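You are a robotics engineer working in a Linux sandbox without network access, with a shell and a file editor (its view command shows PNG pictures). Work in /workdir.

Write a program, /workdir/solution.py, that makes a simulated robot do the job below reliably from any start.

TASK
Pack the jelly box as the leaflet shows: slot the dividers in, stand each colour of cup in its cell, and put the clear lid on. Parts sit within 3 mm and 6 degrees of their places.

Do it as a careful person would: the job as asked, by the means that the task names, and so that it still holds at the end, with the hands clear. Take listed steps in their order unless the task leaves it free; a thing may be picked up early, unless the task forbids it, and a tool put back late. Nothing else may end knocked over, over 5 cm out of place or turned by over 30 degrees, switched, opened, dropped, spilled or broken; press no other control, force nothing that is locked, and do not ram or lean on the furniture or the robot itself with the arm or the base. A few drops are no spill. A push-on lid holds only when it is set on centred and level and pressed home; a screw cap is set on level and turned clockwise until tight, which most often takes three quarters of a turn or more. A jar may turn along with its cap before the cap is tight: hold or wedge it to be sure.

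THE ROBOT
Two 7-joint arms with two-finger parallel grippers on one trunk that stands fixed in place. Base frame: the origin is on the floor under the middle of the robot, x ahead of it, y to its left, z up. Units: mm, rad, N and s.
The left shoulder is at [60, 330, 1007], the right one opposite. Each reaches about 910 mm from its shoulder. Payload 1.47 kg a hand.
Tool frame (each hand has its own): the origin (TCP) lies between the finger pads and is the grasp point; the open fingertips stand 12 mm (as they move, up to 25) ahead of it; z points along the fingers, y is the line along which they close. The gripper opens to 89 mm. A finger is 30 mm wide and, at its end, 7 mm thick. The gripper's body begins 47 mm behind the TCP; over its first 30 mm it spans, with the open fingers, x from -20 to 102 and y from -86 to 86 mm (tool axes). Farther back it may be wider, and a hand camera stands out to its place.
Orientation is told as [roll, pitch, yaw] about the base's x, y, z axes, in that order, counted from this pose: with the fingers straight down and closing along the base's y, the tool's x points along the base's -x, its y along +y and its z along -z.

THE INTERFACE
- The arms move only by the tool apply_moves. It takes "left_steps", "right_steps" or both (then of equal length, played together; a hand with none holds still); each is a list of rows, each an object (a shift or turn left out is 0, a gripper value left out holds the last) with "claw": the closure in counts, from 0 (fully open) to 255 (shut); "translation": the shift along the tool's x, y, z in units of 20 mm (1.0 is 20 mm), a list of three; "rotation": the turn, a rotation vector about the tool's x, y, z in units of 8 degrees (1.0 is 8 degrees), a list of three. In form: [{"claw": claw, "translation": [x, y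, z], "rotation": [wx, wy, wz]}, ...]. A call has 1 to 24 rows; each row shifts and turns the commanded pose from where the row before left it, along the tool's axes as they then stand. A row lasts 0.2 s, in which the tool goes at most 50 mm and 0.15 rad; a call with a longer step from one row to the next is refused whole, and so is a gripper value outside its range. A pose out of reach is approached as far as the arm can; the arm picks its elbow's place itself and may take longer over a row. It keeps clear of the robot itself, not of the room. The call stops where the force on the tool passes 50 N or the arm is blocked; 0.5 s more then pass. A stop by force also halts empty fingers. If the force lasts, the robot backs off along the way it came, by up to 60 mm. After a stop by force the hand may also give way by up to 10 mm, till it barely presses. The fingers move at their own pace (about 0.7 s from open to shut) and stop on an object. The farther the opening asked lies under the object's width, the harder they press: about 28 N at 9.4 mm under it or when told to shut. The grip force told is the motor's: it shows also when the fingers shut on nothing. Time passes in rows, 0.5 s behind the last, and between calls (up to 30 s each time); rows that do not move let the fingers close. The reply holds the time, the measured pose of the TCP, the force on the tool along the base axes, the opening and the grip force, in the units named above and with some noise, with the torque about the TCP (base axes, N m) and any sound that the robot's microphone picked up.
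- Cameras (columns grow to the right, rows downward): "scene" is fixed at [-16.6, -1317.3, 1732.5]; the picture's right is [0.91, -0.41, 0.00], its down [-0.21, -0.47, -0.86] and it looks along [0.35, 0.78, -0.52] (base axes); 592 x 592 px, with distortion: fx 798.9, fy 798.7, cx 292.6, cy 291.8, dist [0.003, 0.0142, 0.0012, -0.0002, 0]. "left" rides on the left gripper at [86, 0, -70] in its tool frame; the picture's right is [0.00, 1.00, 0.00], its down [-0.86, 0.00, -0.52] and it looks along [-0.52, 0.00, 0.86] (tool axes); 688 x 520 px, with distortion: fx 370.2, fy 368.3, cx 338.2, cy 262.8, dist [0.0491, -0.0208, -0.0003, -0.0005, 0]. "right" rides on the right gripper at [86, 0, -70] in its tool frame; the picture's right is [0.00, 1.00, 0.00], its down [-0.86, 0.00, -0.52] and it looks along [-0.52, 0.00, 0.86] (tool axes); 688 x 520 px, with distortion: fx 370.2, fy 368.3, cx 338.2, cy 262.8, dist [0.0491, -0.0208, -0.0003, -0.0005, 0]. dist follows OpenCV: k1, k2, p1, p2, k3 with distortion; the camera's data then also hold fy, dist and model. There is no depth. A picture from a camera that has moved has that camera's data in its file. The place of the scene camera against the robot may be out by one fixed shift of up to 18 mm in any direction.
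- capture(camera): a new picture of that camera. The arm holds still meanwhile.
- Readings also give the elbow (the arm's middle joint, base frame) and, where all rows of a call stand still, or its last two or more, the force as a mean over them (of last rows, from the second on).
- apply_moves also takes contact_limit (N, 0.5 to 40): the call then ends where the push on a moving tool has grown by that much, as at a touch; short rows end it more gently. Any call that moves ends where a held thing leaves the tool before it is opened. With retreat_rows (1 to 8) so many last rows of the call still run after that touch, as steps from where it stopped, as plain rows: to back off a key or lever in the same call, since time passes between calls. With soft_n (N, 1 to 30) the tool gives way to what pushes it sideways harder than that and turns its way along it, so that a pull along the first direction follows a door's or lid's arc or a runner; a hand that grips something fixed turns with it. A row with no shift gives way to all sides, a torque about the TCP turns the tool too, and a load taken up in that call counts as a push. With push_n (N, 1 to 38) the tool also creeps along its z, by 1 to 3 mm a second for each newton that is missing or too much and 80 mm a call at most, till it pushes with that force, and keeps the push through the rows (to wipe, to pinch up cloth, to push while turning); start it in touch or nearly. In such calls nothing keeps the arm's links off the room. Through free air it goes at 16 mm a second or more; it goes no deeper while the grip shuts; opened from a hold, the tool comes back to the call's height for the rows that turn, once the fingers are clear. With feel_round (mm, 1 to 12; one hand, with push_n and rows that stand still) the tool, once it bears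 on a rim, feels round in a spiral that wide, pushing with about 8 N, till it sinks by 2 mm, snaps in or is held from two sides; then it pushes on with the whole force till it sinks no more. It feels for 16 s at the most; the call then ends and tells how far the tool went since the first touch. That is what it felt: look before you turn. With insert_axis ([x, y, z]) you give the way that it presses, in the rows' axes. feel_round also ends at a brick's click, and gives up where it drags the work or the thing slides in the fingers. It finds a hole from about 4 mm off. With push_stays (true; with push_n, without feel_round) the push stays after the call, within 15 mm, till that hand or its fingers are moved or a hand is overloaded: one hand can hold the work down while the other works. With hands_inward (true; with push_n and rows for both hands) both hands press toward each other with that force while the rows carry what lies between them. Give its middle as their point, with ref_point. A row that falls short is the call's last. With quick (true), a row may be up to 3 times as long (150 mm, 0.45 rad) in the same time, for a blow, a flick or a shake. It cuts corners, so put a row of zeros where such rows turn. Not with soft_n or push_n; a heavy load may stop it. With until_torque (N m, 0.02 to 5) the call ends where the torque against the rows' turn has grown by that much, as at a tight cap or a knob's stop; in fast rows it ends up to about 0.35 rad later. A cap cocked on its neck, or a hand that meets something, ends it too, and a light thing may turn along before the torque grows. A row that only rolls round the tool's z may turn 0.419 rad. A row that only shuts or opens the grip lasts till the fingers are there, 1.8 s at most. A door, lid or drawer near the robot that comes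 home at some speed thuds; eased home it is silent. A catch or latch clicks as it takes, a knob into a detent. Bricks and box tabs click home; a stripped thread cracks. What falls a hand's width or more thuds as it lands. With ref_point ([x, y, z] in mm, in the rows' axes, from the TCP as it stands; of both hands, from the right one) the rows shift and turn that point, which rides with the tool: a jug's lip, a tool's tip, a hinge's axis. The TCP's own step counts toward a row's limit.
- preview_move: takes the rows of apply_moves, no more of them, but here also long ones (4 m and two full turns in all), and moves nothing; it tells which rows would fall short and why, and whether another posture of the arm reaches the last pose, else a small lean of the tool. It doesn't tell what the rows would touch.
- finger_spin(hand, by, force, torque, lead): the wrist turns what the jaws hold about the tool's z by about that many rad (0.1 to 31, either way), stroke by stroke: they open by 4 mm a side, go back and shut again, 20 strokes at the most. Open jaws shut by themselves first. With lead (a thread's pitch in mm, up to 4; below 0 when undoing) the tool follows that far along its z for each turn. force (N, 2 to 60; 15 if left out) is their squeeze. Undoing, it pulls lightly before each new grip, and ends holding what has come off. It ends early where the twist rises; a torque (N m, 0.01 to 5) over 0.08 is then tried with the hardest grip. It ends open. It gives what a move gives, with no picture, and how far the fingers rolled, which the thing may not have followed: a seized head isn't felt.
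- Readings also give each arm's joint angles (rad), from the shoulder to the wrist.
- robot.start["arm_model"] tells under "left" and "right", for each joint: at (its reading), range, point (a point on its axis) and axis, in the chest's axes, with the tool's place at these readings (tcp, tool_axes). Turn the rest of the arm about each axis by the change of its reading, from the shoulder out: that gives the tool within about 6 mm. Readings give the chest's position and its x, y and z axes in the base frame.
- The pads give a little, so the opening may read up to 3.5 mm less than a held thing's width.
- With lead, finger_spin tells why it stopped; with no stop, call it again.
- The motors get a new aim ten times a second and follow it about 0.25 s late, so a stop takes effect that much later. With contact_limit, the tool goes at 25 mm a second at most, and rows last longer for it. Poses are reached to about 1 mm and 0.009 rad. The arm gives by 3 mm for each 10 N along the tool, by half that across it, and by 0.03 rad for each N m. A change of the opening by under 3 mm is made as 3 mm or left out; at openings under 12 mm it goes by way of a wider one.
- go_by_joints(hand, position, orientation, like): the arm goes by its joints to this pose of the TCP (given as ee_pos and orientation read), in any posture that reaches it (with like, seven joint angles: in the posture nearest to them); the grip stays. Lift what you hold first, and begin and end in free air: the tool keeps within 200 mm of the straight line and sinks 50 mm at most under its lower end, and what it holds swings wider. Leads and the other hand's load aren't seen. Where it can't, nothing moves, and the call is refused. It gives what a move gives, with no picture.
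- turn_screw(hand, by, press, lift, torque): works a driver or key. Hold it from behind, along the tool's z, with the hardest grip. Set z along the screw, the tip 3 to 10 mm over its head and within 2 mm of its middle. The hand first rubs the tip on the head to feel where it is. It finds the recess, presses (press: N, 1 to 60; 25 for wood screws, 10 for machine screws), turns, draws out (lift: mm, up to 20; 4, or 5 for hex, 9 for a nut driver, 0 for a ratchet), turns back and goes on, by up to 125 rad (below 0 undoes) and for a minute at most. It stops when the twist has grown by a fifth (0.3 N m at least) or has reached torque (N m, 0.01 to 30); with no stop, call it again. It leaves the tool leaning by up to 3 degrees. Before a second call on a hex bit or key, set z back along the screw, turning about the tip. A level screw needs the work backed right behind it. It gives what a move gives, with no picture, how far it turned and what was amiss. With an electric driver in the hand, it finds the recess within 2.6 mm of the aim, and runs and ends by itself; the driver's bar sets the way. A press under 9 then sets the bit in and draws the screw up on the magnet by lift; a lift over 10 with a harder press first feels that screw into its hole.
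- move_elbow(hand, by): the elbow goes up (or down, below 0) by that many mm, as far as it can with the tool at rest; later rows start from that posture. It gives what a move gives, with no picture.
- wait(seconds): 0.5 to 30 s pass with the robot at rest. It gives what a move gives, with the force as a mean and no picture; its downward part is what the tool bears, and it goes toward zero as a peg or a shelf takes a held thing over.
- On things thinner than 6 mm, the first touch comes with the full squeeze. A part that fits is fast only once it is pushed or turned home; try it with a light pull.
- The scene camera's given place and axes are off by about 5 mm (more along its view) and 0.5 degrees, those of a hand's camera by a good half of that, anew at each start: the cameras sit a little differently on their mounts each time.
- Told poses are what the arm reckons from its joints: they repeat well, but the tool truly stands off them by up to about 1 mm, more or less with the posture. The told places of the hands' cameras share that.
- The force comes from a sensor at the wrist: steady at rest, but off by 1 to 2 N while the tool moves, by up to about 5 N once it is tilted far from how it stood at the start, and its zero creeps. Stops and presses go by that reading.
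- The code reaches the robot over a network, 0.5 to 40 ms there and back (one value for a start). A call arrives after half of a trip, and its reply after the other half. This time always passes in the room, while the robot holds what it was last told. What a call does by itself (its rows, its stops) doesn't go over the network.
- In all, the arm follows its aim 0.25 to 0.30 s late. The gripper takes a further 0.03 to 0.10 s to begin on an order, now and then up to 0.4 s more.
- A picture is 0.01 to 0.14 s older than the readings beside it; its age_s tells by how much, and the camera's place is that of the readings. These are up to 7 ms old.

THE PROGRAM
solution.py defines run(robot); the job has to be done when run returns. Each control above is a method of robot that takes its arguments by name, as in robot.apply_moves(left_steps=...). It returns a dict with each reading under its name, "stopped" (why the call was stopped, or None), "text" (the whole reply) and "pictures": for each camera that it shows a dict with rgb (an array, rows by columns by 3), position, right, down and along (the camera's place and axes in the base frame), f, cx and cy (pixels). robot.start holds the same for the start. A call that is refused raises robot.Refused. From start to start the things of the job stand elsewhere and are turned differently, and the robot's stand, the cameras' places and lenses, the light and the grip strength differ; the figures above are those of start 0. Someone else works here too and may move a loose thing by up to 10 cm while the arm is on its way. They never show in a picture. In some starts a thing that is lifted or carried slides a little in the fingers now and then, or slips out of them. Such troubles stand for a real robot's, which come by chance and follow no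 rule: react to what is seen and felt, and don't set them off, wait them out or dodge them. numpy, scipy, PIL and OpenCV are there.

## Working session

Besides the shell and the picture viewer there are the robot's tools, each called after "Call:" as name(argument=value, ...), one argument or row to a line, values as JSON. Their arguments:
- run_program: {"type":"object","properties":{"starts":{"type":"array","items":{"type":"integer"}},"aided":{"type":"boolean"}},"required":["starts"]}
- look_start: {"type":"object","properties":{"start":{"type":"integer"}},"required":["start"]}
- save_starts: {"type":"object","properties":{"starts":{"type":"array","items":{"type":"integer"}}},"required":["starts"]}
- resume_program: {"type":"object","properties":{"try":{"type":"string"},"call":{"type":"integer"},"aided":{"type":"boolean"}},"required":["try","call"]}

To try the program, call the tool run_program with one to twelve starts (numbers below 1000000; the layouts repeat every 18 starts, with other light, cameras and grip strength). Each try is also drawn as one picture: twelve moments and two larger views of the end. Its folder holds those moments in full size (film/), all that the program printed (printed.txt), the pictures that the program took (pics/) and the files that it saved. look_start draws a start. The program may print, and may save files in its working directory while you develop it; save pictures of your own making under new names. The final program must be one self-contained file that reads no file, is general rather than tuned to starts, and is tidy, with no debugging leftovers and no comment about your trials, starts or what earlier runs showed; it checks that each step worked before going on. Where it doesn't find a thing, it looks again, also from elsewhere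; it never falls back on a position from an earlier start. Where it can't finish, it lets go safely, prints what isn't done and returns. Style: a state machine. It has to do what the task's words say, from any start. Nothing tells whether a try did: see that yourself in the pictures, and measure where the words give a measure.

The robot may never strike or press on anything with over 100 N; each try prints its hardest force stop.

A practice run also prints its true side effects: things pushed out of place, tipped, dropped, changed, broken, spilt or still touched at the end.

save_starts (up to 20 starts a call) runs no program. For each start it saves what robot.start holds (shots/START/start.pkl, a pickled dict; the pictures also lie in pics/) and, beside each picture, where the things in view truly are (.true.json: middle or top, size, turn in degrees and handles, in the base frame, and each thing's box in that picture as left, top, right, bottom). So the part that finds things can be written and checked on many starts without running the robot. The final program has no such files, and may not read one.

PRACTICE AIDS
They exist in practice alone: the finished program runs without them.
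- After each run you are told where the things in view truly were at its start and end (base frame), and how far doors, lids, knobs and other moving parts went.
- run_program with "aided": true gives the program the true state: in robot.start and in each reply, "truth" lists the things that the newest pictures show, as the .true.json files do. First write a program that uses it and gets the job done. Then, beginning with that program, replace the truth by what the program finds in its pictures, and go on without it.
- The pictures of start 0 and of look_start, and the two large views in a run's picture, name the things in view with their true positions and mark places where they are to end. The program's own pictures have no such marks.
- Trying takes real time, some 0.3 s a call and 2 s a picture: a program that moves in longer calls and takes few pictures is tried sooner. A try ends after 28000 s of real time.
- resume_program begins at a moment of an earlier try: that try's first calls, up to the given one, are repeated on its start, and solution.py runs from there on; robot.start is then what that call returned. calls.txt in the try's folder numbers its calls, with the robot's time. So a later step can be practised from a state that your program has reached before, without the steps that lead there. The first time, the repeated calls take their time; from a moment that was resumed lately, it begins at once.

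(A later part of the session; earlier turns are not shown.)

```bash
cd /workdir && cat dev/p1_core.py dev/p2_picture.py dev/p3_fit.py
```

```text
import cv2
import numpy as np
from scipy import ndimage
from scipy.spatial.transform import Rotation

UP = np.array([0.0, 0.0, 1.0])
TOOL_DOWN = np.diag([-1.0, 1.0, -1.0])
CORNERS = np.array(np.meshgrid([-1, 1], [-1, 1], [-1, 1])).reshape(3, -1).T


class Setback(Exception):
    """A step went wrong in a way that calls for a fresh look at the table."""


# ---------------------------------------------------------------- rigid poses

def turn(vector):
    """Rotation matrix of a rotation vector."""
    return Rotation.from_rotvec(np.array(vector, float)).as_matrix()


def turn_vector(matrix):
    return Rotation.from_matrix(matrix).as_rotvec()


def frame(position=(0, 0, 0), axes=None):
    """4 x 4 pose from a position and a matrix of axes."""
    pose = np.eye(4)
    pose[:3, 3] = position
    if axes is not None:
        pose[:3, :3] = axes
    return pose


def flat(x, y, z, yaw=0.0):
    """Pose of a thing that stands level."""
    return frame((x, y, z), turn(UP * yaw))


def inverse(pose):
    return frame(-pose[:3, :3].T @ pose[:3, 3], pose[:3, :3].T)


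def carry(pose, points):
    """Points of a pose's own frame, in the outer frame."""
    return np.asarray(points, float) @ pose[:3, :3].T + pose[:3, 3]


def shifted(pose, by):
    return frame(pose[:3, 3] + by, pose[:3, :3])


def twist(six):
    """Pose from a shift and a rotation vector."""
    return frame(six[:3], turn(six[3:6]))


def yaw_of(pose):
    return np.arctan2(pose[1, 0], pose[0, 0])


def wrap(angle, period=2 * np.pi):
    return (angle + period / 2) % period - period / 2


def gap_between(a, b):
    """Distance (mm) and angle (rad) between two poses."""
    return np.linalg.norm(a[:3, 3] - b[:3, 3]), np.linalg.norm(turn_vector(a[:3, :3].T @ b[:3, :3]))


def pointing(yaw, lean=0.0):
    """Tool axes: fingers down, turned by yaw, leaning so that the camera's side rises (lean > 0)."""
    return turn(UP * yaw) @ turn([0, lean, 0]) @ TOOL_DOWN


# ---------------------------------------------------------------- the arm's joints

class Linkage:
    """Forward and inverse kinematics of one arm, for many postures at once."""

    def __init__(self, model, chest):
        self.zero = np.array(model["at"])
        self.low, self.high = np.array(model["range"]).T
        self.points = carry(chest, model["point"])
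        self.axes = np.array(model["axis"]) @ chest[:3, :3].T
        self.axes /= np.linalg.norm(self.axes, axis=1, keepdims=True)
        self.tool = chest @ frame(model["tcp"], Rotation.from_matrix(np.array(model["tool_axes"]).T).as_matrix())
        self.cross = np.array([np.cross(np.eye(3), axis) for axis in self.axes])
        self.shoulder = self.points[0]

    def forward(self, joints):
        """Tool poses, and each joint's point and axis."""
        joints = np.atleast_2d(joints)
        count = len(joints)
        axes, origin = np.tile(np.eye(3), (count, 1, 1)), np.zeros((count, 3))
        points, lines = np.zeros((count, 7, 3)), np.zeros((count, 7, 3))
        for j in range(7):
            points[:, j] = axes @ self.points[j] + origin
            lines[:, j] = axes @ self.axes[j]
            angle = (joints[:, j] - self.zero[j])[:, None, None]
            k = self.cross[j]
            axes = axes @ (np.eye(3) + np.sin(angle) * k + (1 - np.cos(angle)) * (k @ k))
            origin = points[:, j] - axes @ self.points[j]
        poses = np.tile(np.eye(4), (count, 1, 1))
        poses[:, :3, :3] = axes @ self.tool[:3, :3]
        poses[:, :3, 3] = axes @ self.tool[:3, 3] + origin
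        return poses, points, lines

    def solve(self, poses, seeds=None, margin=0.15):
        """Elbow-up postures for tool poses, and whether each reaches its pose."""
        poses = np.array(poses).reshape(-1, 4, 4)
        joints = self._seeds(poses) if seeds is None else np.array(np.broadcast_to(seeds, (len(poses), 7)))
        low, high = self.low + margin, self.high - margin
        low[3] = 0.55
        for step in range(30):
            error, jacobian = self._error(joints, poses)
            pull = np.zeros_like(joints)
            if seeds is None and step < 20:
                pull[:, 2] = -0.3 * joints[:, 2]
            for _ in range(2):
                rest = error - np.einsum("nij,nj->ni", jacobian, pull)
                normal = jacobian @ jacobian.transpose(0, 2, 1) + 25.0 * np.eye(6)
                change = pull + np.einsum("nij,ni->nj", jacobian, np.linalg.solve(normal, rest[..., None])[..., 0])
                pinned = ((joints <= low) & (change < 0)) | ((joints >= high) & (change > 0))
                if not pinned.any():
                    break
                jacobian = jacobian * ~pinned[:, None, :]
            change /= np.maximum(1.0, np.abs(change).max(1, keepdims=True) / 0.4)
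            joints = np.clip(joints + change, low, high)
        return joints, np.linalg.norm(self._error(joints, poses)[0], axis=1) < 1.0

    def _error(self, joints, poses):
        now, points, lines = self.forward(joints)
        spin = turn_vector(poses[:, :3, :3] @ now[:, :3, :3].transpose(0, 2, 1))
        error = np.hstack([poses[:, :3, 3] - now[:, :3, 3], 200.0 * spin])
        jacobian = np.concatenate([np.cross(lines, now[:, None, :3, 3] - points), 200.0 * lines], axis=2)
        return error, jacobian.transpose(0, 2, 1)

    def _seeds(self, poses):
        wrist = poses[:, :3, 3] - 247.0 * poses[:, :3, 2] - self.shoulder
        joints = np.tile([0.0, 0.2, 0.0, 1.7, 0.0, 1.25, 0.0], (len(poses), 1))
        joints[:, 0] = self.axes[0, 2] * np.arctan2(wrist[:, 1], wrist[:, 0])
        now, _, lines = self.forward(joints)
        have, want = now[:, :3, 1], poses[:, :3, 1]
        joints[:, 6] = np.arctan2(np.sum(np.cross(have, want) * lines[:, 6], 1), np.sum(have * want, 1))
        return joints


# ---------------------------------------------------------------- pictures

class Camera:
    """What is known of a hand's camera: its pose on the hand and the gains that undo its colour cast."""

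    def __init__(self, mount):
        self.mount, self.gains = mount, np.ones(3, np.float32)


class Picture:
    """One picture of a hand's camera, with the hand's pose and opening at that moment."""

    def __init__(self, data, camera, tool, opening):
        self.rgb = np.asarray(data["rgb"])[..., :3]
        self.focal = np.array([data["f"], data.get("fy", data["f"])], float)
        self.centre = np.array([data["cx"], data["cy"]], float)
        self.dist = np.array(data.get("dist", np.zeros(5)), float)
        self.size = np.array(self.rgb.shape[1::-1])
        self.camera, self.tool, self.opening = camera, tool, opening
        self.smooth = cv2.GaussianBlur(self.rgb.astype(np.float32), (0, 0), 0.7)
        self.fingers = self.mask(placed(tool, finger_blocks(opening, 5.0)))

    @staticmethod
    def told_pose(data):
        axes = np.array([data["right"], data["down"], data["along"]], float).T
        return frame(data["position"], Rotation.from_matrix(axes).as_matrix())

    @property
    def eye(self):
        return self.tool @ self.camera.mount

    def project(self, points, eye=None):
        """Pixels of points; those behind or far beside the camera land off the picture."""
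        local = carry(inverse(self.eye if eye is None else eye), points)
        depth = np.maximum(local[..., 2], 1e-3)
        x, y = np.clip(local[..., 0] / depth, -1.5, 1.5), np.clip(local[..., 1] / depth, -1.5, 1.5)
        k1, k2, p1, p2, k3 = self.dist
        r = x * x + y * y
        gain = 1 + r * (k1 + r * (k2 + r * k3))
        u = x * gain + 2 * p1 * x * y + p2 * (r + 2 * x * x)
        v = y * gain + p1 * (r + 2 * y * y) + 2 * p2 * x * y
        pixels = np.stack([u, v], -1) * self.focal + self.centre
        pixels[local[..., 2] < 5] = -1e4
        return pixels

    def matrix(self):
        return np.array([[self.focal[0], 0, self.centre[0]], [0, self.focal[1], self.centre[1]], [0, 0, 1]])

    def within(self, pixels, border=2):
        return np.all((pixels >= border) & (pixels <= self.size - 1 - border), axis=-1)

    def shows(self, pixels):
        """Which pixels lie in the picture and beside the fingers."""
        columns, rows = np.clip(pixels, 0, self.size - 1).astype(int).T
        return self.within(pixels) & (self.fingers[rows, columns] == 0)

    def colours(self, pixels):
        """Balanced colours at pixels (an array of any shape that ends in 2)."""
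        spots = np.asarray(pixels, np.float32).reshape(-1, 2)
        padded = np.zeros((len(spots) // 512 * 512 + 512, 2), np.float32)
        padded[:len(spots)] = spots
        values = cv2.remap(self.smooth, padded.reshape(-1, 512, 2), None, cv2.INTER_LINEAR,
                           borderMode=cv2.BORDER_REPLICATE)
        return values.reshape(-1, 3)[:len(spots)].reshape(pixels.shape[:-1] + (3,)) * self.camera.gains

    def mask(self, blocks):
        """The pixels that some blocks take up."""
        mask = np.zeros(self.rgb.shape[:2], np.uint8)
        for middle, half in blocks:
            cv2.fillConvexPoly(mask, cv2.convexHull(self.project(carry(middle, CORNERS * half)).astype(np.int32)), 1)
        return mask


# ---------------------------------------------------------------- colours

BOARD_TINT = np.array([1.17, 1.0, 0.79])
# hue and its spread in degrees, and the saturations between which the likeness rises from 0 to 1
HUES = {"red": (-3, 12, 0.2, 0.45), "orange": (27, 9, 0.45, 0.65), "green": (122, 35, 0.1, 0.3),
        "purple": (277, 22, 0.1, 0.3), "blue": (222, 20, 0.15, 0.4), "yellow": (46, 7, 0.4, 0.55),
        "brown": (33, 14, 0.12, 0.22)}


def ramp(values, zero, one):
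    return np.clip((values - zero) / (one - zero), 0, 1)


def likeness(colours, name):
    """How much colours are like a named one, from 0 to 1."""
    red, green, blue = np.moveaxis(colours, -1, 0)
    across, along = (green - blue) * 0.866, red - (green + blue) / 2
    saturation = np.hypot(across, along) / (colours.max(-1) + 10)
    hue, spread, pale, full = HUES[name]
    off = np.abs(wrap(np.degrees(np.arctan2(across, along)) - hue, 360))
    return ramp(off, 1.7 * spread, spread) * ramp(saturation, pale, full)


def blueness(colours):
    """It stays the same in light and shade."""
    return np.clip(np.log((colours[..., 2] + 12) / (colours[..., 0] + 12)), -0.4, 0.5)


def whiteness(colours):
    return np.log(colours.min(-1) + 12)


def pallor(colours):
    """How much colours are like the dividers' warm white, in light or shade, from 0 to 1."""
    return ramp((colours.min(-1) + 12) / (colours.max(-1) + 12), 0.7, 0.82) * ramp(blueness(colours), 0.03, -0.05)


# ---------------------------------------------------------------- fitting outlines to pictures

def block(x, y, z, pose=None):
    """A solid block from its three spans: (pose of its middle, half sizes)."""
    spans = np.array([x, y, z], float)
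    return (np.eye(4) if pose is None else pose) @ frame(spans.mean(1)), np.abs(spans[:, 1] - spans[:, 0]) / 2


def placed(pose, blocks):
    return [(pose @ middle, half) for middle, half in blocks]


def behind(blocks, eye, points, through=False):
    """Which points are hidden from the eye by a block (through: or have one behind them)."""
    hit = np.zeros(len(points), bool)
    for middle, half in blocks:
        back = inverse(middle)
        start = carry(back, eye)
        way = carry(back, points) - start
        way[np.abs(way) < 1e-9] = 1e-9
        one, two = (-half - start) / way, (half - start) / way
        enter, leave = np.minimum(one, two).max(1), np.maximum(one, two).min(1)
        hit |= (enter < leave) & (leave > 0) & (through | (enter < 0.995))
    return hit


def block_outline(blocks, eye, spacing=4.0):
    """Points, tangents and outward directions along the common silhouette of some blocks."""
    points, tangents, outward = [], [], []
    for middle, half in blocks:
        local = carry(inverse(middle), eye)
        for along in range(3):
            i, j = (along + 1) % 3, (along + 2) % 3
            count = max(2, int(2 * half[along] / spacing))
            for si, sj in ((1, 1), (1, -1), (-1, 1), (-1, -1)):
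                if (si * local[i] > half[i]) == (sj * local[j] > half[j]):
                    continue
                edge, out = np.zeros((count, 3)), np.zeros(3)
                edge[:, along] = ((np.arange(count) + 0.5) / count * 2 - 1) * half[along]
                edge[:, i], edge[:, j], out[i], out[j] = si * half[i], sj * half[j], si, sj
                points.append(carry(middle, edge))
                tangents.append(np.tile(middle[:3, along], (count, 1)))
                outward.append(np.tile(middle[:3, :3] @ out, (count, 1)))
    points, tangents, outward = np.vstack(points), np.vstack(tangents), np.vstack(outward)
    aside = np.cross(points - eye, tangents)
    aside *= (np.sign(np.sum(aside * outward, 1)) / (np.linalg.norm(aside, axis=1) + 1e-9))[:, None]
    free = ~behind(blocks, eye, points + 0.1 * aside, True) & ~behind(blocks, eye, points + 1.5 * aside, True)
    return points[free], tangents[free], aside[free]


def outline_in(picture, thing, pose, hiding, border):
    """The parts of a thing's outline that a picture shows: cue, points (own frame), pixels and their normals."""
    eye = picture.eye[:3, 3]
    covers = list(hiding) + placed(picture.tool, finger_blocks(picture.opening, border))
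    for cue, (points, tangents, outward) in thing.outlines(carry(inverse(pose), eye)):
        pixels, ahead, outside = [picture.project(carry(pose, points + 0.2 * way)) for way in (0, tangents, outward)]
        normals = (ahead - pixels)[:, ::-1] * [1, -1]
        normals *= (np.sign(np.sum(normals * (outside - pixels), 1)) / (np.linalg.norm(normals, axis=1) + 1e-9))[:, None]
        seen = picture.within(pixels, 5) & ~behind(covers, eye, carry(pose, points))
        if seen.any():
            yield cue, points[seen], pixels[seen], normals[seen]


def best_shift(pictures, thing, pose, shifts, width, hiding=()):
    """Tries shifts of a pose. Gives the one with the most contrast along the outline, and that from 0 to 1."""
    total, count = np.zeros(len(shifts)), 0
    for picture in pictures:
        for cue, points, _, normals in outline_in(picture, thing, pose, hiding, 2.0):
            pixels = picture.project(carry(pose, points) + shifts[:, None])
            contrast = cue(picture.colours(pixels - width * normals)) - cue(picture.colours(pixels + width * normals))
            total += np.clip(contrast / 0.25, -0.5, 1).sum(1)
            count += len(points)
    return shifted(pose, shifts[total.argmax()]), total.max() / max(count, 30)


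def grid(reach, step, heights=(0,)):
    steps = np.arange(-int(reach / step), int(reach / step) + 1) * step
    return np.stack(np.meshgrid(steps, steps, heights), -1).reshape(-1, 3).astype(float)


def find_edges(picture, pixels, normals, cue, reach):
    """Looks along each normal for the fall of the cue. Gives the edges' pixels, and which were found."""
    def profile(offsets):
        return picture.colours(pixels[:, None] + normals[:, None] * offsets[..., None])

    steps = np.arange(-reach - 1.5, reach + 1.6, 0.5)
    values = cue(profile(np.tile(steps, (len(pixels), 1))))
    fall = values[:, :-6] - values[:, 6:]
    best = (fall * (1 - 0.4 * (steps[3:-3] / reach) ** 2)).argmax(1)
    found = fall[np.arange(len(best)), best] > 0.1
    offset = steps[3:-3][best]
    for _ in range(2):
        colours = profile(offset[:, None] + np.linspace(-2, 2, 9))
        step = colours[:, 0] - colours[:, -1]
        share = np.einsum("nkc,nc->nk", colours - colours[:, -1:], step) / (np.sum(step * step, 1)[:, None] + 1e-6)
        offset = offset + np.clip((share.sum(1) - 4.5) / 2, -1, 1)
    return pixels + normals * offset[:, None], found


class Fit:
    """A fitted pose; for each picture, how many outline points are in view and how many lie on an edge."""

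    def __init__(self, pose, seen, hits):
        self.pose, self.seen, self.hits = pose, np.array(seen), np.array(hits)
        self.share = self.hits.sum() / max(self.seen.sum(), 20)


def match_edges(picture, thing, pose, reach, hiding):
    """Outline points of a thing with the edges found for them, and how many were looked for."""
    matches, count = [(np.zeros((0, 3)), np.zeros((0, 2)), np.zeros((0, 2)))], 0
    for cue, points, pixels, normals in outline_in(picture, thing, pose, hiding, 1.0 + reach / 4):
        edges, found = find_edges(picture, pixels, normals, cue, reach)
        matches.append((points[found], edges[found], normals[found]))
        count += len(points)
    return [np.vstack(part) for part in zip(*matches)], count


def fit_outline(pictures, thing, pose, slack, reaches, hiding=(), mount_slack=np.zeros(6), starts=None):
    """Moves a pose till the thing's outline lies on the pictures' edges.

    slack: how far each of the six freedoms may plausibly be off (mm, degrees; 0 holds it).
    reaches: how far to look for the edges in each round (pixels).
    mount_slack: the slack of the camera's mount, which is corrected along with the pose.
    starts: for each picture, the pose near which the first round looks for the edges.
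    A last freedom takes up how much wider or narrower than they are things look."""
    slack = np.r_[slack, mount_slack, 0.5].astype(float)
    slack[[3, 4, 5, 9, 10, 11]] *= np.pi / 180
    free, state = np.flatnonzero(slack), np.zeros(13)
    mounts = [picture.camera.mount for picture in pictures]

    def misses(values):
        now, tweak = pose @ twist(values), twist(values[6:])
        return [np.sum((picture.project(carry(now, points), picture.tool @ mount @ tweak) - pixels) * normals, 1)
                + values[12] for picture, mount, (points, pixels, normals) in zip(pictures, mounts, matches)]

    for reach in reaches:
        near, starts = starts or [pose @ twist(state)] * len(pictures), None
        matches, counts = zip(*[match_edges(picture, thing, at, reach, hiding) for picture, at in zip(pictures, near)])
        miss = np.concatenate(misses(state))
        if len(miss) < 8:
            break
        slopes = np.stack([np.concatenate(misses(state + 1e-3 * slack * (np.arange(13) == k))) - miss for k in free], 1) * 1e3
        change = np.zeros(len(free))
        for scale in np.geomspace(reach / 2, max(reach / 8, 0.4), 6):
            weights = 1 / (1 + ((miss + slopes @ change) / scale) ** 2) ** 2 / (3 * scale) ** 2
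            normal = slopes.T @ (slopes * weights[:, None]) + np.eye(len(free))
            change = -np.linalg.solve(normal, slopes.T @ (weights * miss) + state[free] / slack[free])
        state[free] += change * slack[free]
        for picture, mount in zip(pictures, mounts):
            picture.camera.mount = mount @ twist(state[6:])
    result = Fit(pose @ twist(state), counts, [np.sum(np.abs(miss) < 1.3) for miss in misses(state)])
    result.state = state; result.matches = matches; result.miss = misses(state)  # DEV
    return result


# ---------------------------------------------------------------- the hand's shape

def tip_reach(opening):
    """How far the fingertips stand ahead of the TCP: they swing forward as they close."""
    return np.sqrt(55.0 ** 2 - (opening / 2 - 9.0) ** 2) - 30.0


def finger_blocks(opening, grow=0.0):
    tip, inner = tip_reach(opening), opening / 2
    blocks = []
    for side in (-1, 1):
        blocks.append(block((-15 - grow, 15 + grow), (side * (inner - grow), side * (inner + 7 + grow)),
                            (tip - 40, tip + grow)))
        blocks.append(block((-11 - grow, 11 + grow), (side * (inner - grow), side * (inner + 14 + grow)),
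                            (tip - 52, tip - 7 + grow)))
        blocks.append(block((-19 - grow, 19 + grow), (side * min(inner, 10), side * (max(inner, 25) + 30 + grow)),
                            (-70, tip - 44 + grow)))
    return blocks
```

```bash
cd /workdir && cat dev/p4_stereo.py dev/p5_things.py
```

```text
# ---------------------------------------------------------------- heights from pairs of pictures

class DepthMap:
    """Depth from two pictures taken a step apart along the picture's rows."""

    def __init__(self, first, second):
        self.picture = first
        step = inverse(second.eye) @ first.eye
        size = tuple(int(n) for n in first.size)
        turn_a, turn_b, lens_a, lens_b, _, _, _ = cv2.stereoRectify(
            first.matrix(), first.dist, second.matrix(), second.dist, size,
            step[:3, :3].copy(), step[:3, 3].copy(), alpha=0)
        images, fingers = [], []
        for picture, axes, lens in ((first, turn_a, lens_a), (second, turn_b, lens_b)):
            u, v = cv2.initUndistortRectifyMap(picture.matrix(), picture.dist, axes, lens, size, cv2.CV_32FC1)
            images.append(cv2.copyMakeBorder(cv2.remap(picture.rgb, u, v, cv2.INTER_LINEAR), 0, 0, 112, 0, 0))
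            fingers.append(cv2.remap(picture.fingers, u, v, cv2.INTER_NEAREST) > 0)
        matcher = cv2.StereoSGBM_create(0, 112, 5, 600, 2400, 1, 31, 12, 150, 1, cv2.STEREO_SGBM_MODE_HH)
        shift = matcher.compute(*images)[:, 112:] / 16.0
        rows, columns = np.indices(shift.shape)
        other = np.round(columns - shift).astype(int)
        valid = (shift > 5) & (other > 2) & ~fingers[0] & ~fingers[1][rows, np.clip(other, 0, size[0] - 1)]
        self.focal, self.centre = lens_a[0, 0], lens_a[:2, 2]
        self.depth = np.where(valid, abs(lens_b[0, 3]) / np.maximum(shift, 1), np.nan)
        self.unturn = frame(axes=turn_a.T)

    def points(self):
        rows, columns = np.nonzero(np.isfinite(self.depth))
        depth = self.depth[rows, columns]
        local = np.c_[(np.c_[columns, rows] - self.centre) / self.focal * depth[:, None], depth]
        return carry(self.picture.eye @ self.unturn, local[::2])

    def lead(self, points):
        """How far each point stands in front of what this map sees there (nan where it sees nothing)."""
        local = carry(inverse(self.picture.eye @ self.unturn), points)
        pixels = np.round(local[:, :2] / np.maximum(local[:, 2:], 1) * self.focal + self.centre).astype(int)
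        inside = self.picture.within(pixels, 0)
        lead = np.full(len(points), np.nan)
        lead[inside] = self.depth[pixels[inside, 1], pixels[inside, 0]] - local[inside, 2]
        return lead


def table_level(points):
    """The commonest height among points within the arms' reach."""
    heights = points[(points[:, 2] > 400) & (points[:, 0] < 1000), 2]
    counts, edges = np.histogram(heights, np.arange(400, 1100, 2))
    return edges[ndimage.gaussian_filter1d(counts.astype(float), 3).argmax()] + 1


def agreed_points(maps):
    """The points of all depth maps that another map confirms and that few see through."""
    kept = []
    for one in maps:
        points = one.points()
        leads = np.array([other.lead(points) for other in maps if other is not one])
        confirmed, refuted = (np.abs(leads) < 10).sum(0), (leads > 25).sum(0)
        kept.append(points[confirmed > refuted])
    return np.vstack(kept)


# ---------------------------------------------------------------- the things of the job

FLOOR = 4.0
PITCH = 50.5
COLOURS = ("purple", "green", "orange", "red")
LEAFLET_ROWS = (COLOURS, COLOURS[::-1])
ROUND = np.array([[np.cos(a), np.sin(a), 0] for a in np.radians(np.arange(0, 360, 7.5))])


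def block_distance(blocks, points):
    nearest = np.full(points.shape[:-1], np.inf)
    for middle, half in blocks:
        outside = np.abs(carry(inverse(middle), points)) - half
        nearest = np.minimum(nearest, np.linalg.norm(np.maximum(outside, 0), axis=-1) + np.minimum(outside.max(-1), 0))
    return nearest


def post_distance(points, radius, low, high):
    """Distance from a round post on the z axis."""
    outside = np.stack([np.hypot(points[..., 0], points[..., 1]) - radius,
                        np.maximum(low - points[..., 2], points[..., 2] - high)], -1)
    return np.linalg.norm(np.maximum(outside, 0), axis=-1) + np.minimum(outside.max(-1), 0)


def block_skin(blocks, spacing):
    """Points on the faces of blocks."""
    points = []
    for middle, half in blocks:
        steps = [np.linspace(-1, 1, int(np.ceil(2 * size / spacing)) + 1) for size in half]
        grid = np.stack(np.meshgrid(*steps), -1).reshape(-1, 3)
        points.append(carry(middle, grid[np.abs(grid).max(1) == 1] * half))
    return np.vstack(points)


def straight(start, end, outward, count):
    """Outline points along a line."""
    start, end = np.array(start, float), np.array(end, float)
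    way = (end - start) / np.linalg.norm(end - start)
    return np.linspace(start, end, count), np.tile(way, (count, 1)), np.tile(np.array(outward, float), (count, 1))


def joined(parts):
    return [np.vstack(part) for part in zip(*parts)]


class Grip:
    """A way to hold a thing: `point` (own frame) lies `depth` behind the fingertips and `aside` along the tool's x.

    The thing is `width` wide there. The fingers come `wide` open, are asked for `tight` and let go to `loose`."""

    def __init__(self, cost, point, yaw, lean, depth, aside, width, wide, tight, loose):
        self.cost, self.width, self.wide, self.tight, self.loose = cost, width, wide, tight, loose
        self.pose = frame(point, pointing(yaw, np.radians(lean))) @ frame((-aside, 0, depth - tip_reach(width)))


def depth_for(drop, lean, aside=0.0):
    """The depth of a leaning grip whose lowest corner lies `drop` under the point held."""
    return (drop - (15 - abs(aside)) * abs(np.sin(np.radians(lean)))) / np.cos(np.radians(lean))


class Thing:
    """A thing on the table. Its pose is that of the middle of its foot, with x along its length.

    legs: it is lowered in legs, each down to a height over its seat (mm) and with a limit to the force (N).
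    aside: how far beside its goal it is held to be looked at.
    shortfall: held up by more than this over its seat, it has caught on something.
    dodge: how far it is then shifted toward the spot on which it has caught."""

    name, blocks, span, height = "", (), 130.0, 0.0
    aside, dodge, shortfall = 0.0, -1.0, 9.0
    legs = ((37, 3), (32, 3), (28, 3), (20, 3), (5, 8), (-9, 5))

    def __init__(self, pose):
        self.pose = pose

    def distance(self, points):
        return block_distance(placed(self.pose, self.blocks), points)

    def near(self, points, within):
        """A quick test that no point within that distance fails."""
        return np.abs(points[:, :2] - self.pose[:2, 3]).max(1) < self.span + within

    def covers(self):
        """The blocks by which it hides other things."""
        return placed(self.pose, self.blocks)

    def spins(self, pose):
        """The turns about its own z in which it is the same."""
        return 0.0, np.pi

    def skin(self):
        return block_skin(self.blocks, 12.0)

    def middle(self):
        return carry(self.pose, UP * self.height / 2)

    def tilt(self):
        return np.arccos(np.clip(self.pose[2, 2], -1, 1))


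class Board(Thing):
    name, span, height, half = "board", 405.0, 9.0, np.array([375.0, 145.0])
    blocks = [block((-375, 375), (-145, 145), (0, 9))]

    def outlines(self, eye):
        return [(lambda colours: -blueness(colours), block_outline(self.blocks, eye, 12.0))]

    def top(self):
        return self.pose[2, 3] + self.height

    def inset(self, points):
        """How far inside the board's edge points lie."""
        return (self.half - np.abs(carry(inverse(self.pose), points)[..., :2])).min(-1)


class Holder(Thing):
    """The block in whose grooves the dividers stand."""

    name, height = "holder", 17.0
    blocks = [block((-114, 114), (-52, 52), (0, 15.5))]

    def holds(self, points):
        return np.all(np.abs(carry(inverse(self.pose), points)[..., :2]) < (112, 50), axis=-1)


class Box(Thing):
    """rings: those of the cups in it, which show through the lid better than the walls do."""

    name, height, rings = "box", 28.0, ()
    walls = ([block((-104.6, 104.6), (side * 49.9, side * 53.5), (3.5, 28)) for side in (-1, 1)]
             + [block((side * 101.2, side * 104.6), (-53.5, 53.5), (3.5, 28)) for side in (-1, 1)])
    blocks = walls + [block((-111, 111), (-60, 60), (0, FLOOR))] + [
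        block((side * 94, side * 102), (-6, 6), (0, 30)) for side in (-1, 1)]

    def outlines(self, eye):
        points, tangents, outward = block_outline(self.walls, eye)
        off_ribs = np.abs(points[:, 1]) > 12
        walls = [(blueness, (points[off_ribs], tangents[off_ribs], outward[off_ribs]))]
        return walls + [outline for ring in self.rings for outline in ring.outlines(eye)]

    def holds(self, points):
        return np.all(np.abs(carry(inverse(self.pose), points)[..., :2]) < (104, 53), axis=-1)

    def refit(self, pictures, hiding):
        return fit_outline(pictures, self, self.pose, (4, 4, 0, 0, 0, 2), (10, 6, 4, 3), hiding)

    @staticmethod
    def places():
        """What goes where, in the leaflet's order: (name, pose in the box)."""
        places = [("long divider", flat(0, 0, FLOOR))]
        places += [("short divider", flat(k * PITCH, 0, FLOOR, np.pi / 2)) for k in (0, -1, 1)]
        for side, row in zip((1, -1), LEAFLET_ROWS):
            places += [(colour + " cup", flat((k - 1.5) * PITCH, side * PITCH / 2, FLOOR)) for k, colour in enumerate(row)]
        return places + [("lid", flat(0, 0, FLOOR))]


class Divider(Thing):
    height, aside, shortfall = 30.0, 15.0, 6.0
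    legs = tuple((height, 3) for height in (37, 32, 28, 24, 20, 16)) + ((5, 8), (-9, 5))
    LENGTHS = {"long divider": 201.0, "short divider": 99.0}
    OVERTURN = frame(UP * 30, np.diag([1.0, -1.0, -1.0]))

    def __init__(self, pose, name):
        super().__init__(pose)
        self.name, self.end, self.fallen = name, self.LENGTHS[name] / 2, False
        self.blocks = [block((-self.end, self.end), (-1.5, 1.5), (0, 30))]

    def grips(self):
        """By the top edge, with the end on the camera's side in view."""
        return [Grip(abs(lean) + cost, (self.end - inset, 0, 30), np.pi, lean, depth_for(14, lean), 0, 3, 22, 0, 13)
                for lean in range(-40, 41, 10) for inset, cost in ((74, 0), (25, 25))]

    def refit(self, pictures, hiding):
        """If it doesn't fit where it was, it may have caught on something and stand higher or tipped."""
        fits = [fit_outline(pictures, self, self.pose, (4, 3, 3, 0, 2, 2), (10, 6, 4, 3), hiding)]
        if np.any(fits[0].hits < 0.6 * fits[0].seen):
            tipped = [self.pose @ frame(axes=turn([0, tip, 0])) for tip in np.linspace(-16, 16, 17) / self.end]
            found = [best_shift(pictures, self, pose, grid(0, 1, np.arange(0, 33, 1.5)), 2.5, hiding) for pose in tipped]
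            fits.append(fit_outline(pictures, self, max(found, key=lambda pair: pair[1])[0], (4, 3, 2, 0, 1, 2), (6, 4, 3), hiding))
        return max(fits, key=lambda fit: fit.share)

    def refit_held(self, picture):
        """Seen edge-on it is a strip. Where the strip stops, and where its top ends, tell its slide and its tip."""
        eye = carry(inverse(self.pose), picture.eye[:3, 3])
        side = np.sign(eye[0])
        along = np.arange(self.end - 25, self.end + 35, 0.1)
        lanes = [picture.project(carry(self.pose, np.outer(along, [side, 0, 0]) + [0, y, 30])) for y in (-2.5, -0.4, 0.4, 2.5)]
        left, *inner, right = np.log(picture.colours(np.array(lanes)) + 12)
        middle = np.mean(inner, axis=0)
        strip = np.linalg.norm(middle - np.array([left, right, (left + right) / 2]), axis=2).min(0)
        before = np.roll(ndimage.minimum_filter1d(strip, 11), 9)
        after = np.roll(ndimage.uniform_filter1d(strip, 11), -9)
        edge = np.linalg.norm(np.roll(middle, 2, 0) - np.roll(middle, -2, 0), axis=1)
        mottle = np.linalg.norm(np.roll(middle, 5, 0) - np.roll(middle, 18, 0), axis=1)
        stop = (before - after) / (before + after + 0.15) * (1 + np.minimum(edge / (before + 0.1), 1)) - np.minimum(mottle, 0.6)
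        slides, tips = np.reshape(np.meshgrid(np.arange(-12, 12, 0.1), np.radians(np.arange(-12, 12.1, 0.5))), (2, -1))
        pivot = carry(inverse(self.pose), picture.tool[:3, 3])

        def corner(height):
            x, z = side * self.end - pivot[0], height - pivot[2]
            x, z = (pivot[0] + slides + x * np.cos(tips) + z * np.sin(tips), pivot[2] + z * np.cos(tips) - x * np.sin(tips))
            return side * (eye[0] + (x - eye[0]) * (eye[2] - 30) / (eye[2] - z))

        top, foot = corner(30), corner(0)
        found = np.interp(np.maximum(top, foot), along, stop)
        crease = np.interp(top, along, np.tanh(edge / 0.1)) * (top < foot - 1)
        best = np.argmax(found + 0.25 * crease - 0.3 * (slides / 12) ** 2 - 1.2 * np.abs(tips))
        pose = self.pose @ frame(pivot + [slides[best], 0, 0], turn([0, tips[best], 0])) @ frame(-pivot)
        self.found = found[best],  # DEV
        return Fit(pose, [30], [30 * (found[best] > 0.5)])

    def outlines(self, eye):
        """The bright top edge, with those ends that show against what lies behind; of a fallen one, all that is pale."""
        if self.fallen:
            return [(pallor, block_outline(self.blocks, eye, 3.0))]
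        end, parts = self.end, []
        for side in (-1, 1):
            parts.append(straight((3 - end, side * 1.5, 30), (end - 3, side * 1.5, 30), (0, side, 0), int(end / 2)))
            if side * eye[0] < end:
                parts.append(straight((side * end, -0.6, 30), (side * end, 0.6, 30), (side, 0, 0), 6))
        return [(whiteness, joined(parts))]


class Ring:
    """The white ring on a cup's label. A grip squeezes it a little out of round."""

    inner, outer = 16.7, 18.1

    def __init__(self, middle, squeezed=False):
        self.middle, self.round = middle, ROUND * ([1.01, 0.98, 1] if squeezed else 1)

    def at(self, share):
        """Points round it, from its inner edge (0) to its outer one (1)."""
        return self.middle + self.round * (self.inner + share * (self.outer - self.inner))

    def outlines(self, eye):
        along = np.cross(UP, ROUND)
        return [(whiteness, joined([(self.at(0), along, -ROUND), (self.at(1), along, ROUND)]))]


class Cup(Thing):
    height, foot, rim, label = 46.0, 13.7, 18.5, 20.3
    span, taper = 50.0, (rim - foot) / height
    blocks = [block((-16, 16), (-16, 16), (0, 46))]
    legs = ((20, 3), (5, 3), (-9, 2.5))

    def __init__(self, pose, colour):
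        super().__init__(pose)
        self.colour, self.name = colour, colour + " cup"

    def distance(self, points):
        local = carry(inverse(self.pose), points)
        return post_distance(local, self.foot + self.taper * np.clip(local[..., 2], 0, self.height), 0, self.height)

    def spins(self, pose):
        return np.radians(np.arange(0, 360, 15) if pose[2, 2] ** 2 > 0.9 else (0, 15, -15, 180, 195, 165))

    def skin(self):
        return np.vstack([ROUND[::4] * (self.foot + self.taper * z) + UP * z for z in (0, 23, 46)])

    def grips(self):
        """By the rim from above for the cells; from the side or by the foot for cups that have fallen over."""
        grips = []
        for lean in range(-36, 37, 12):
            aside = -np.clip(lean * 0.4, -7, 7)
            grips.append(Grip(abs(lean), UP * 44.5, 0, lean, depth_for(10.5, lean, aside), aside, 37, 47, 32, 44))
        for lean, z, width, cost in ((68, 40, 37, 40), (58, 40, 37, 42), (48, 40, 37, 52), (84, 36, 37, 60),
                                     (104, 20, 35, 70), (120, 14, 33, 80), (135, 14, 33, 90), (148, 12, 32, 110), (135, 8, 31, 115)):
            for sign in (1, -1):
                for depth, aside, extra in ((10, 0, 0), (9, 7, 5), (9, -7, 5), (7, 0, 10)):
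                    grips.append(Grip(cost + extra, UP * z, 0, sign * lean, depth, aside, width, width + 10, width - 5, width + 9))
        return grips

    def refit(self, pictures, hiding):
        if self.tilt() < 0.3:
            pose, _ = best_shift(pictures, self, self.pose, grid(12, 2.0, (-8, -4, 0, 4, 8)), 3.0, hiding)
            pose, _ = best_shift(pictures, self, pose, grid(2.5, 0.8, (-2, 0, 2)), 1.5, hiding)
            return fit_outline(pictures, self, pose, (2, 2, 2, 0, 0, 0), (3, 2), hiding)
        pose, _ = best_shift(pictures, self, self.pose, grid(12, 2.0), 4.0, hiding)
        fit = fit_outline(pictures, self, pose, (4, 4, 4, 12, 4, 0), (12, 8, 5, 3), hiding)
        axis = fit.pose[:3, 2]
        fit.pose[:3, :3] = turn(UP * np.arctan2(axis[1], axis[0])) @ turn([0, np.arccos(axis[2]), 0])
        return fit

    def refit_held(self, picture):
        """Between the pads it can slide in their plane and swing. The label's white ring tells by how much."""
        top = self.pose @ frame(UP * self.height)
        sight = carry(inverse(top), picture.eye[:3, 3]) * [1, 0, 1]
        sight /= np.linalg.norm(sight)
        if sight[2] < 0.3:
            return Fit(self.pose, [0], [0])
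        across, along = np.reshape(np.meshgrid(np.arange(-14, 14.1, 0.5), np.arange(-12, 13, 2)), (2, -1, 1))
        slides, ring, found = across * np.cross([0, 1, 0], sight) + along * sight, Ring(np.zeros(3), True), []
        for swing in np.radians(np.arange(-25, 25.1, 2.5)):
            axes = turn([0, swing, 0])
            inside, on, outside = [whiteness(picture.colours(picture.project(carry(top, ring.at(share) @ axes.T + slides[:, None]))))
                                   for share in (-0.5, 0.5, 1.5)]
            scores = np.tanh((on - np.maximum(inside, outside)) / 0.2).mean(1)
            found.append((scores.max(), top @ frame(slides[scores.argmax()], axes)))
        fit = fit_outline([picture], ring, max(found, key=lambda pair: pair[0])[1], (2, 1, 2, 0, 3, 0), (2, 2))
        # Its distance and its swing show only roughly, and as a rule it slides straight down.
        seen = inverse(top) @ fit.pose
        slide, swing = seen[:3, 3] - np.clip(seen[0, 3] / sight[0], -4, 4) * sight, turn_vector(seen[:3, :3])
        fit.pose = top @ frame(slide, turn(swing * (np.linalg.norm(swing) > 0.07))) @ frame(-UP * self.height)
        return fit

    def body_cue(self, colours):
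        return likeness(colours, self.colour)

    def label_cue(self, colours):
        return 0.5 * likeness(colours, self.colour) + np.log(colours.max(-1) + 12)

    def outlines(self, eye):
        """From above the label and its white ring. The glossy body shows well only from the side."""
        along, top = np.cross(UP, ROUND), UP * self.height
        distance = np.linalg.norm(eye - top)
        steepness, outlines = (eye[2] - self.height) / distance, []
        if steepness > 0.45:
            outlines.append((self.label_cue, (ROUND * self.label + top, along, ROUND)))
            if distance < 260:
                outlines += Ring(top).outlines(eye)
        if steepness < (0.7 if distance < 260 else 0.45):
            outlines.append((self.body_cue, self.silhouette(eye)))
        return outlines

    def fillings(self, pictures):
        """For each colour of cup, how much of it the pictures show on the cup's side or on its label."""
        outward = np.tile(ROUND[::2], (3, 1))
        heights = np.repeat([[8], [18], [28]], len(outward) // 3, axis=0)
        side = outward * (self.foot + self.taper * heights) + UP * heights
        label = outward * heights / 2 + UP * self.height
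        shares = []
        for points, normals in ((side, outward), (label, UP)):
            points, colours = carry(self.pose, points), [np.zeros((8, 3))]
            for picture in pictures:
                sight, pixels = picture.eye[:3, 3] - points, picture.project(points)
                facing = np.sum(sight @ self.pose[:3, :3] * normals, 1) > 0.45 * np.linalg.norm(sight, axis=1)
                colours.append(picture.colours(pixels[facing & picture.shows(pixels)]))
            shares.append([likeness(np.vstack(colours), colour).mean() for colour in COLOURS])
        return dict(zip(COLOURS, np.max(shares, axis=0)))

    def silhouette(self, eye):
        facing = self.foot + self.taper * eye[2]
        side_seen, parts = ROUND @ eye > facing, []
        for radius, z, out in ((self.foot, 0, -1), (self.rim, self.height, 1)):
            edge = ROUND[side_seen != (out * (eye[2] - z) > 0)]
            parts.append((edge * radius + UP * z, np.cross(UP, edge), edge + UP * out))
        if abs(facing) < 0.9 * np.hypot(eye[0], eye[1]):
            for sign in (-1, 1):
                out = turn(UP * (np.arctan2(eye[1], eye[0]) + sign * np.arccos(facing / np.hypot(eye[0], eye[1]))))[:, 0]
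                parts.append(straight(out * (self.foot + 0.4) + UP * 4, out * (self.rim - 0.4) + UP * 42, out, 16))
        points, tangents, outward = joined(parts)
        aside = np.cross(points - eye, tangents)
        return points, tangents, aside * (np.sign(np.sum(aside * outward, 1)) / np.linalg.norm(aside, axis=1))[:, None]

    @classmethod
    def lying(cls, x, y, level, heading):
        """The pose of a cup on its side, with its middle over (x, y) and its top toward the heading."""
        axes = turn(UP * heading) @ turn([0, np.pi / 2 - np.arctan(cls.taper), 0])
        return frame((x, y, level + (cls.foot + cls.rim) / 2), axes) @ frame(-UP * cls.height / 2)


class Lid(Thing):
    name, height, bow, dodge = "lid", 55.0, 20.0, 1.5
    blocks = [block((-108, 108), (-57, 57), (0, 55))]
    ribbons = ([block((-108.5, 108.5), (-5.6, 5.6), (55, 55.4)), block((-5.6, 5.6), (-57.3, 57.3), (55, 55.4))]
               + [block((side * 108.1, side * 108.5), (-5.6, 5.6), (3, 55)) for side in (-1, 1)]
               + [block((-5.6, 5.6), (side * 56.9, side * 57.3), (3, 55)) for side in (-1, 1)])
    knot = [block((-bow, bow), (-bow, bow), (55, 78))]

    def distance(self, points):
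        return np.minimum(super().distance(points), post_distance(carry(inverse(self.pose), points), self.bow, 55, 78))

    def covers(self):
        return placed(self.pose, self.ribbons + self.knot)

    def grips(self):
        """By the bow."""
        return [Grip(abs(lean) + 8 * (yaw % 90 > 0), UP * 66, np.radians(yaw), lean, depth_for(7, lean), 0, 40, 56, 29, 54)
                for lean in range(-30, 31, 10) for yaw in range(0, 180, 15)]

    def refit(self, pictures, hiding):
        return fit_outline(pictures, self, self.pose, (6, 6, 3, 3, 3, 4), (12, 8, 4, 3), hiding)

    def refit_held(self, picture):
        return fit_outline([picture], self, self.pose, (3, 3, 3, 4, 4, 5), (16, 10, 5, 3))

    def cue(self, colours):
        return np.log((colours[..., 0] + 12) / (colours[..., 1] + 12))

    def outlines(self, eye):
        points, tangents, outward = block_outline(self.ribbons, eye)
        free = ~behind(self.knot, eye, points + 3 * outward, True)
        return [(self.cue, (points[free], tangents[free], outward[free]))]
```

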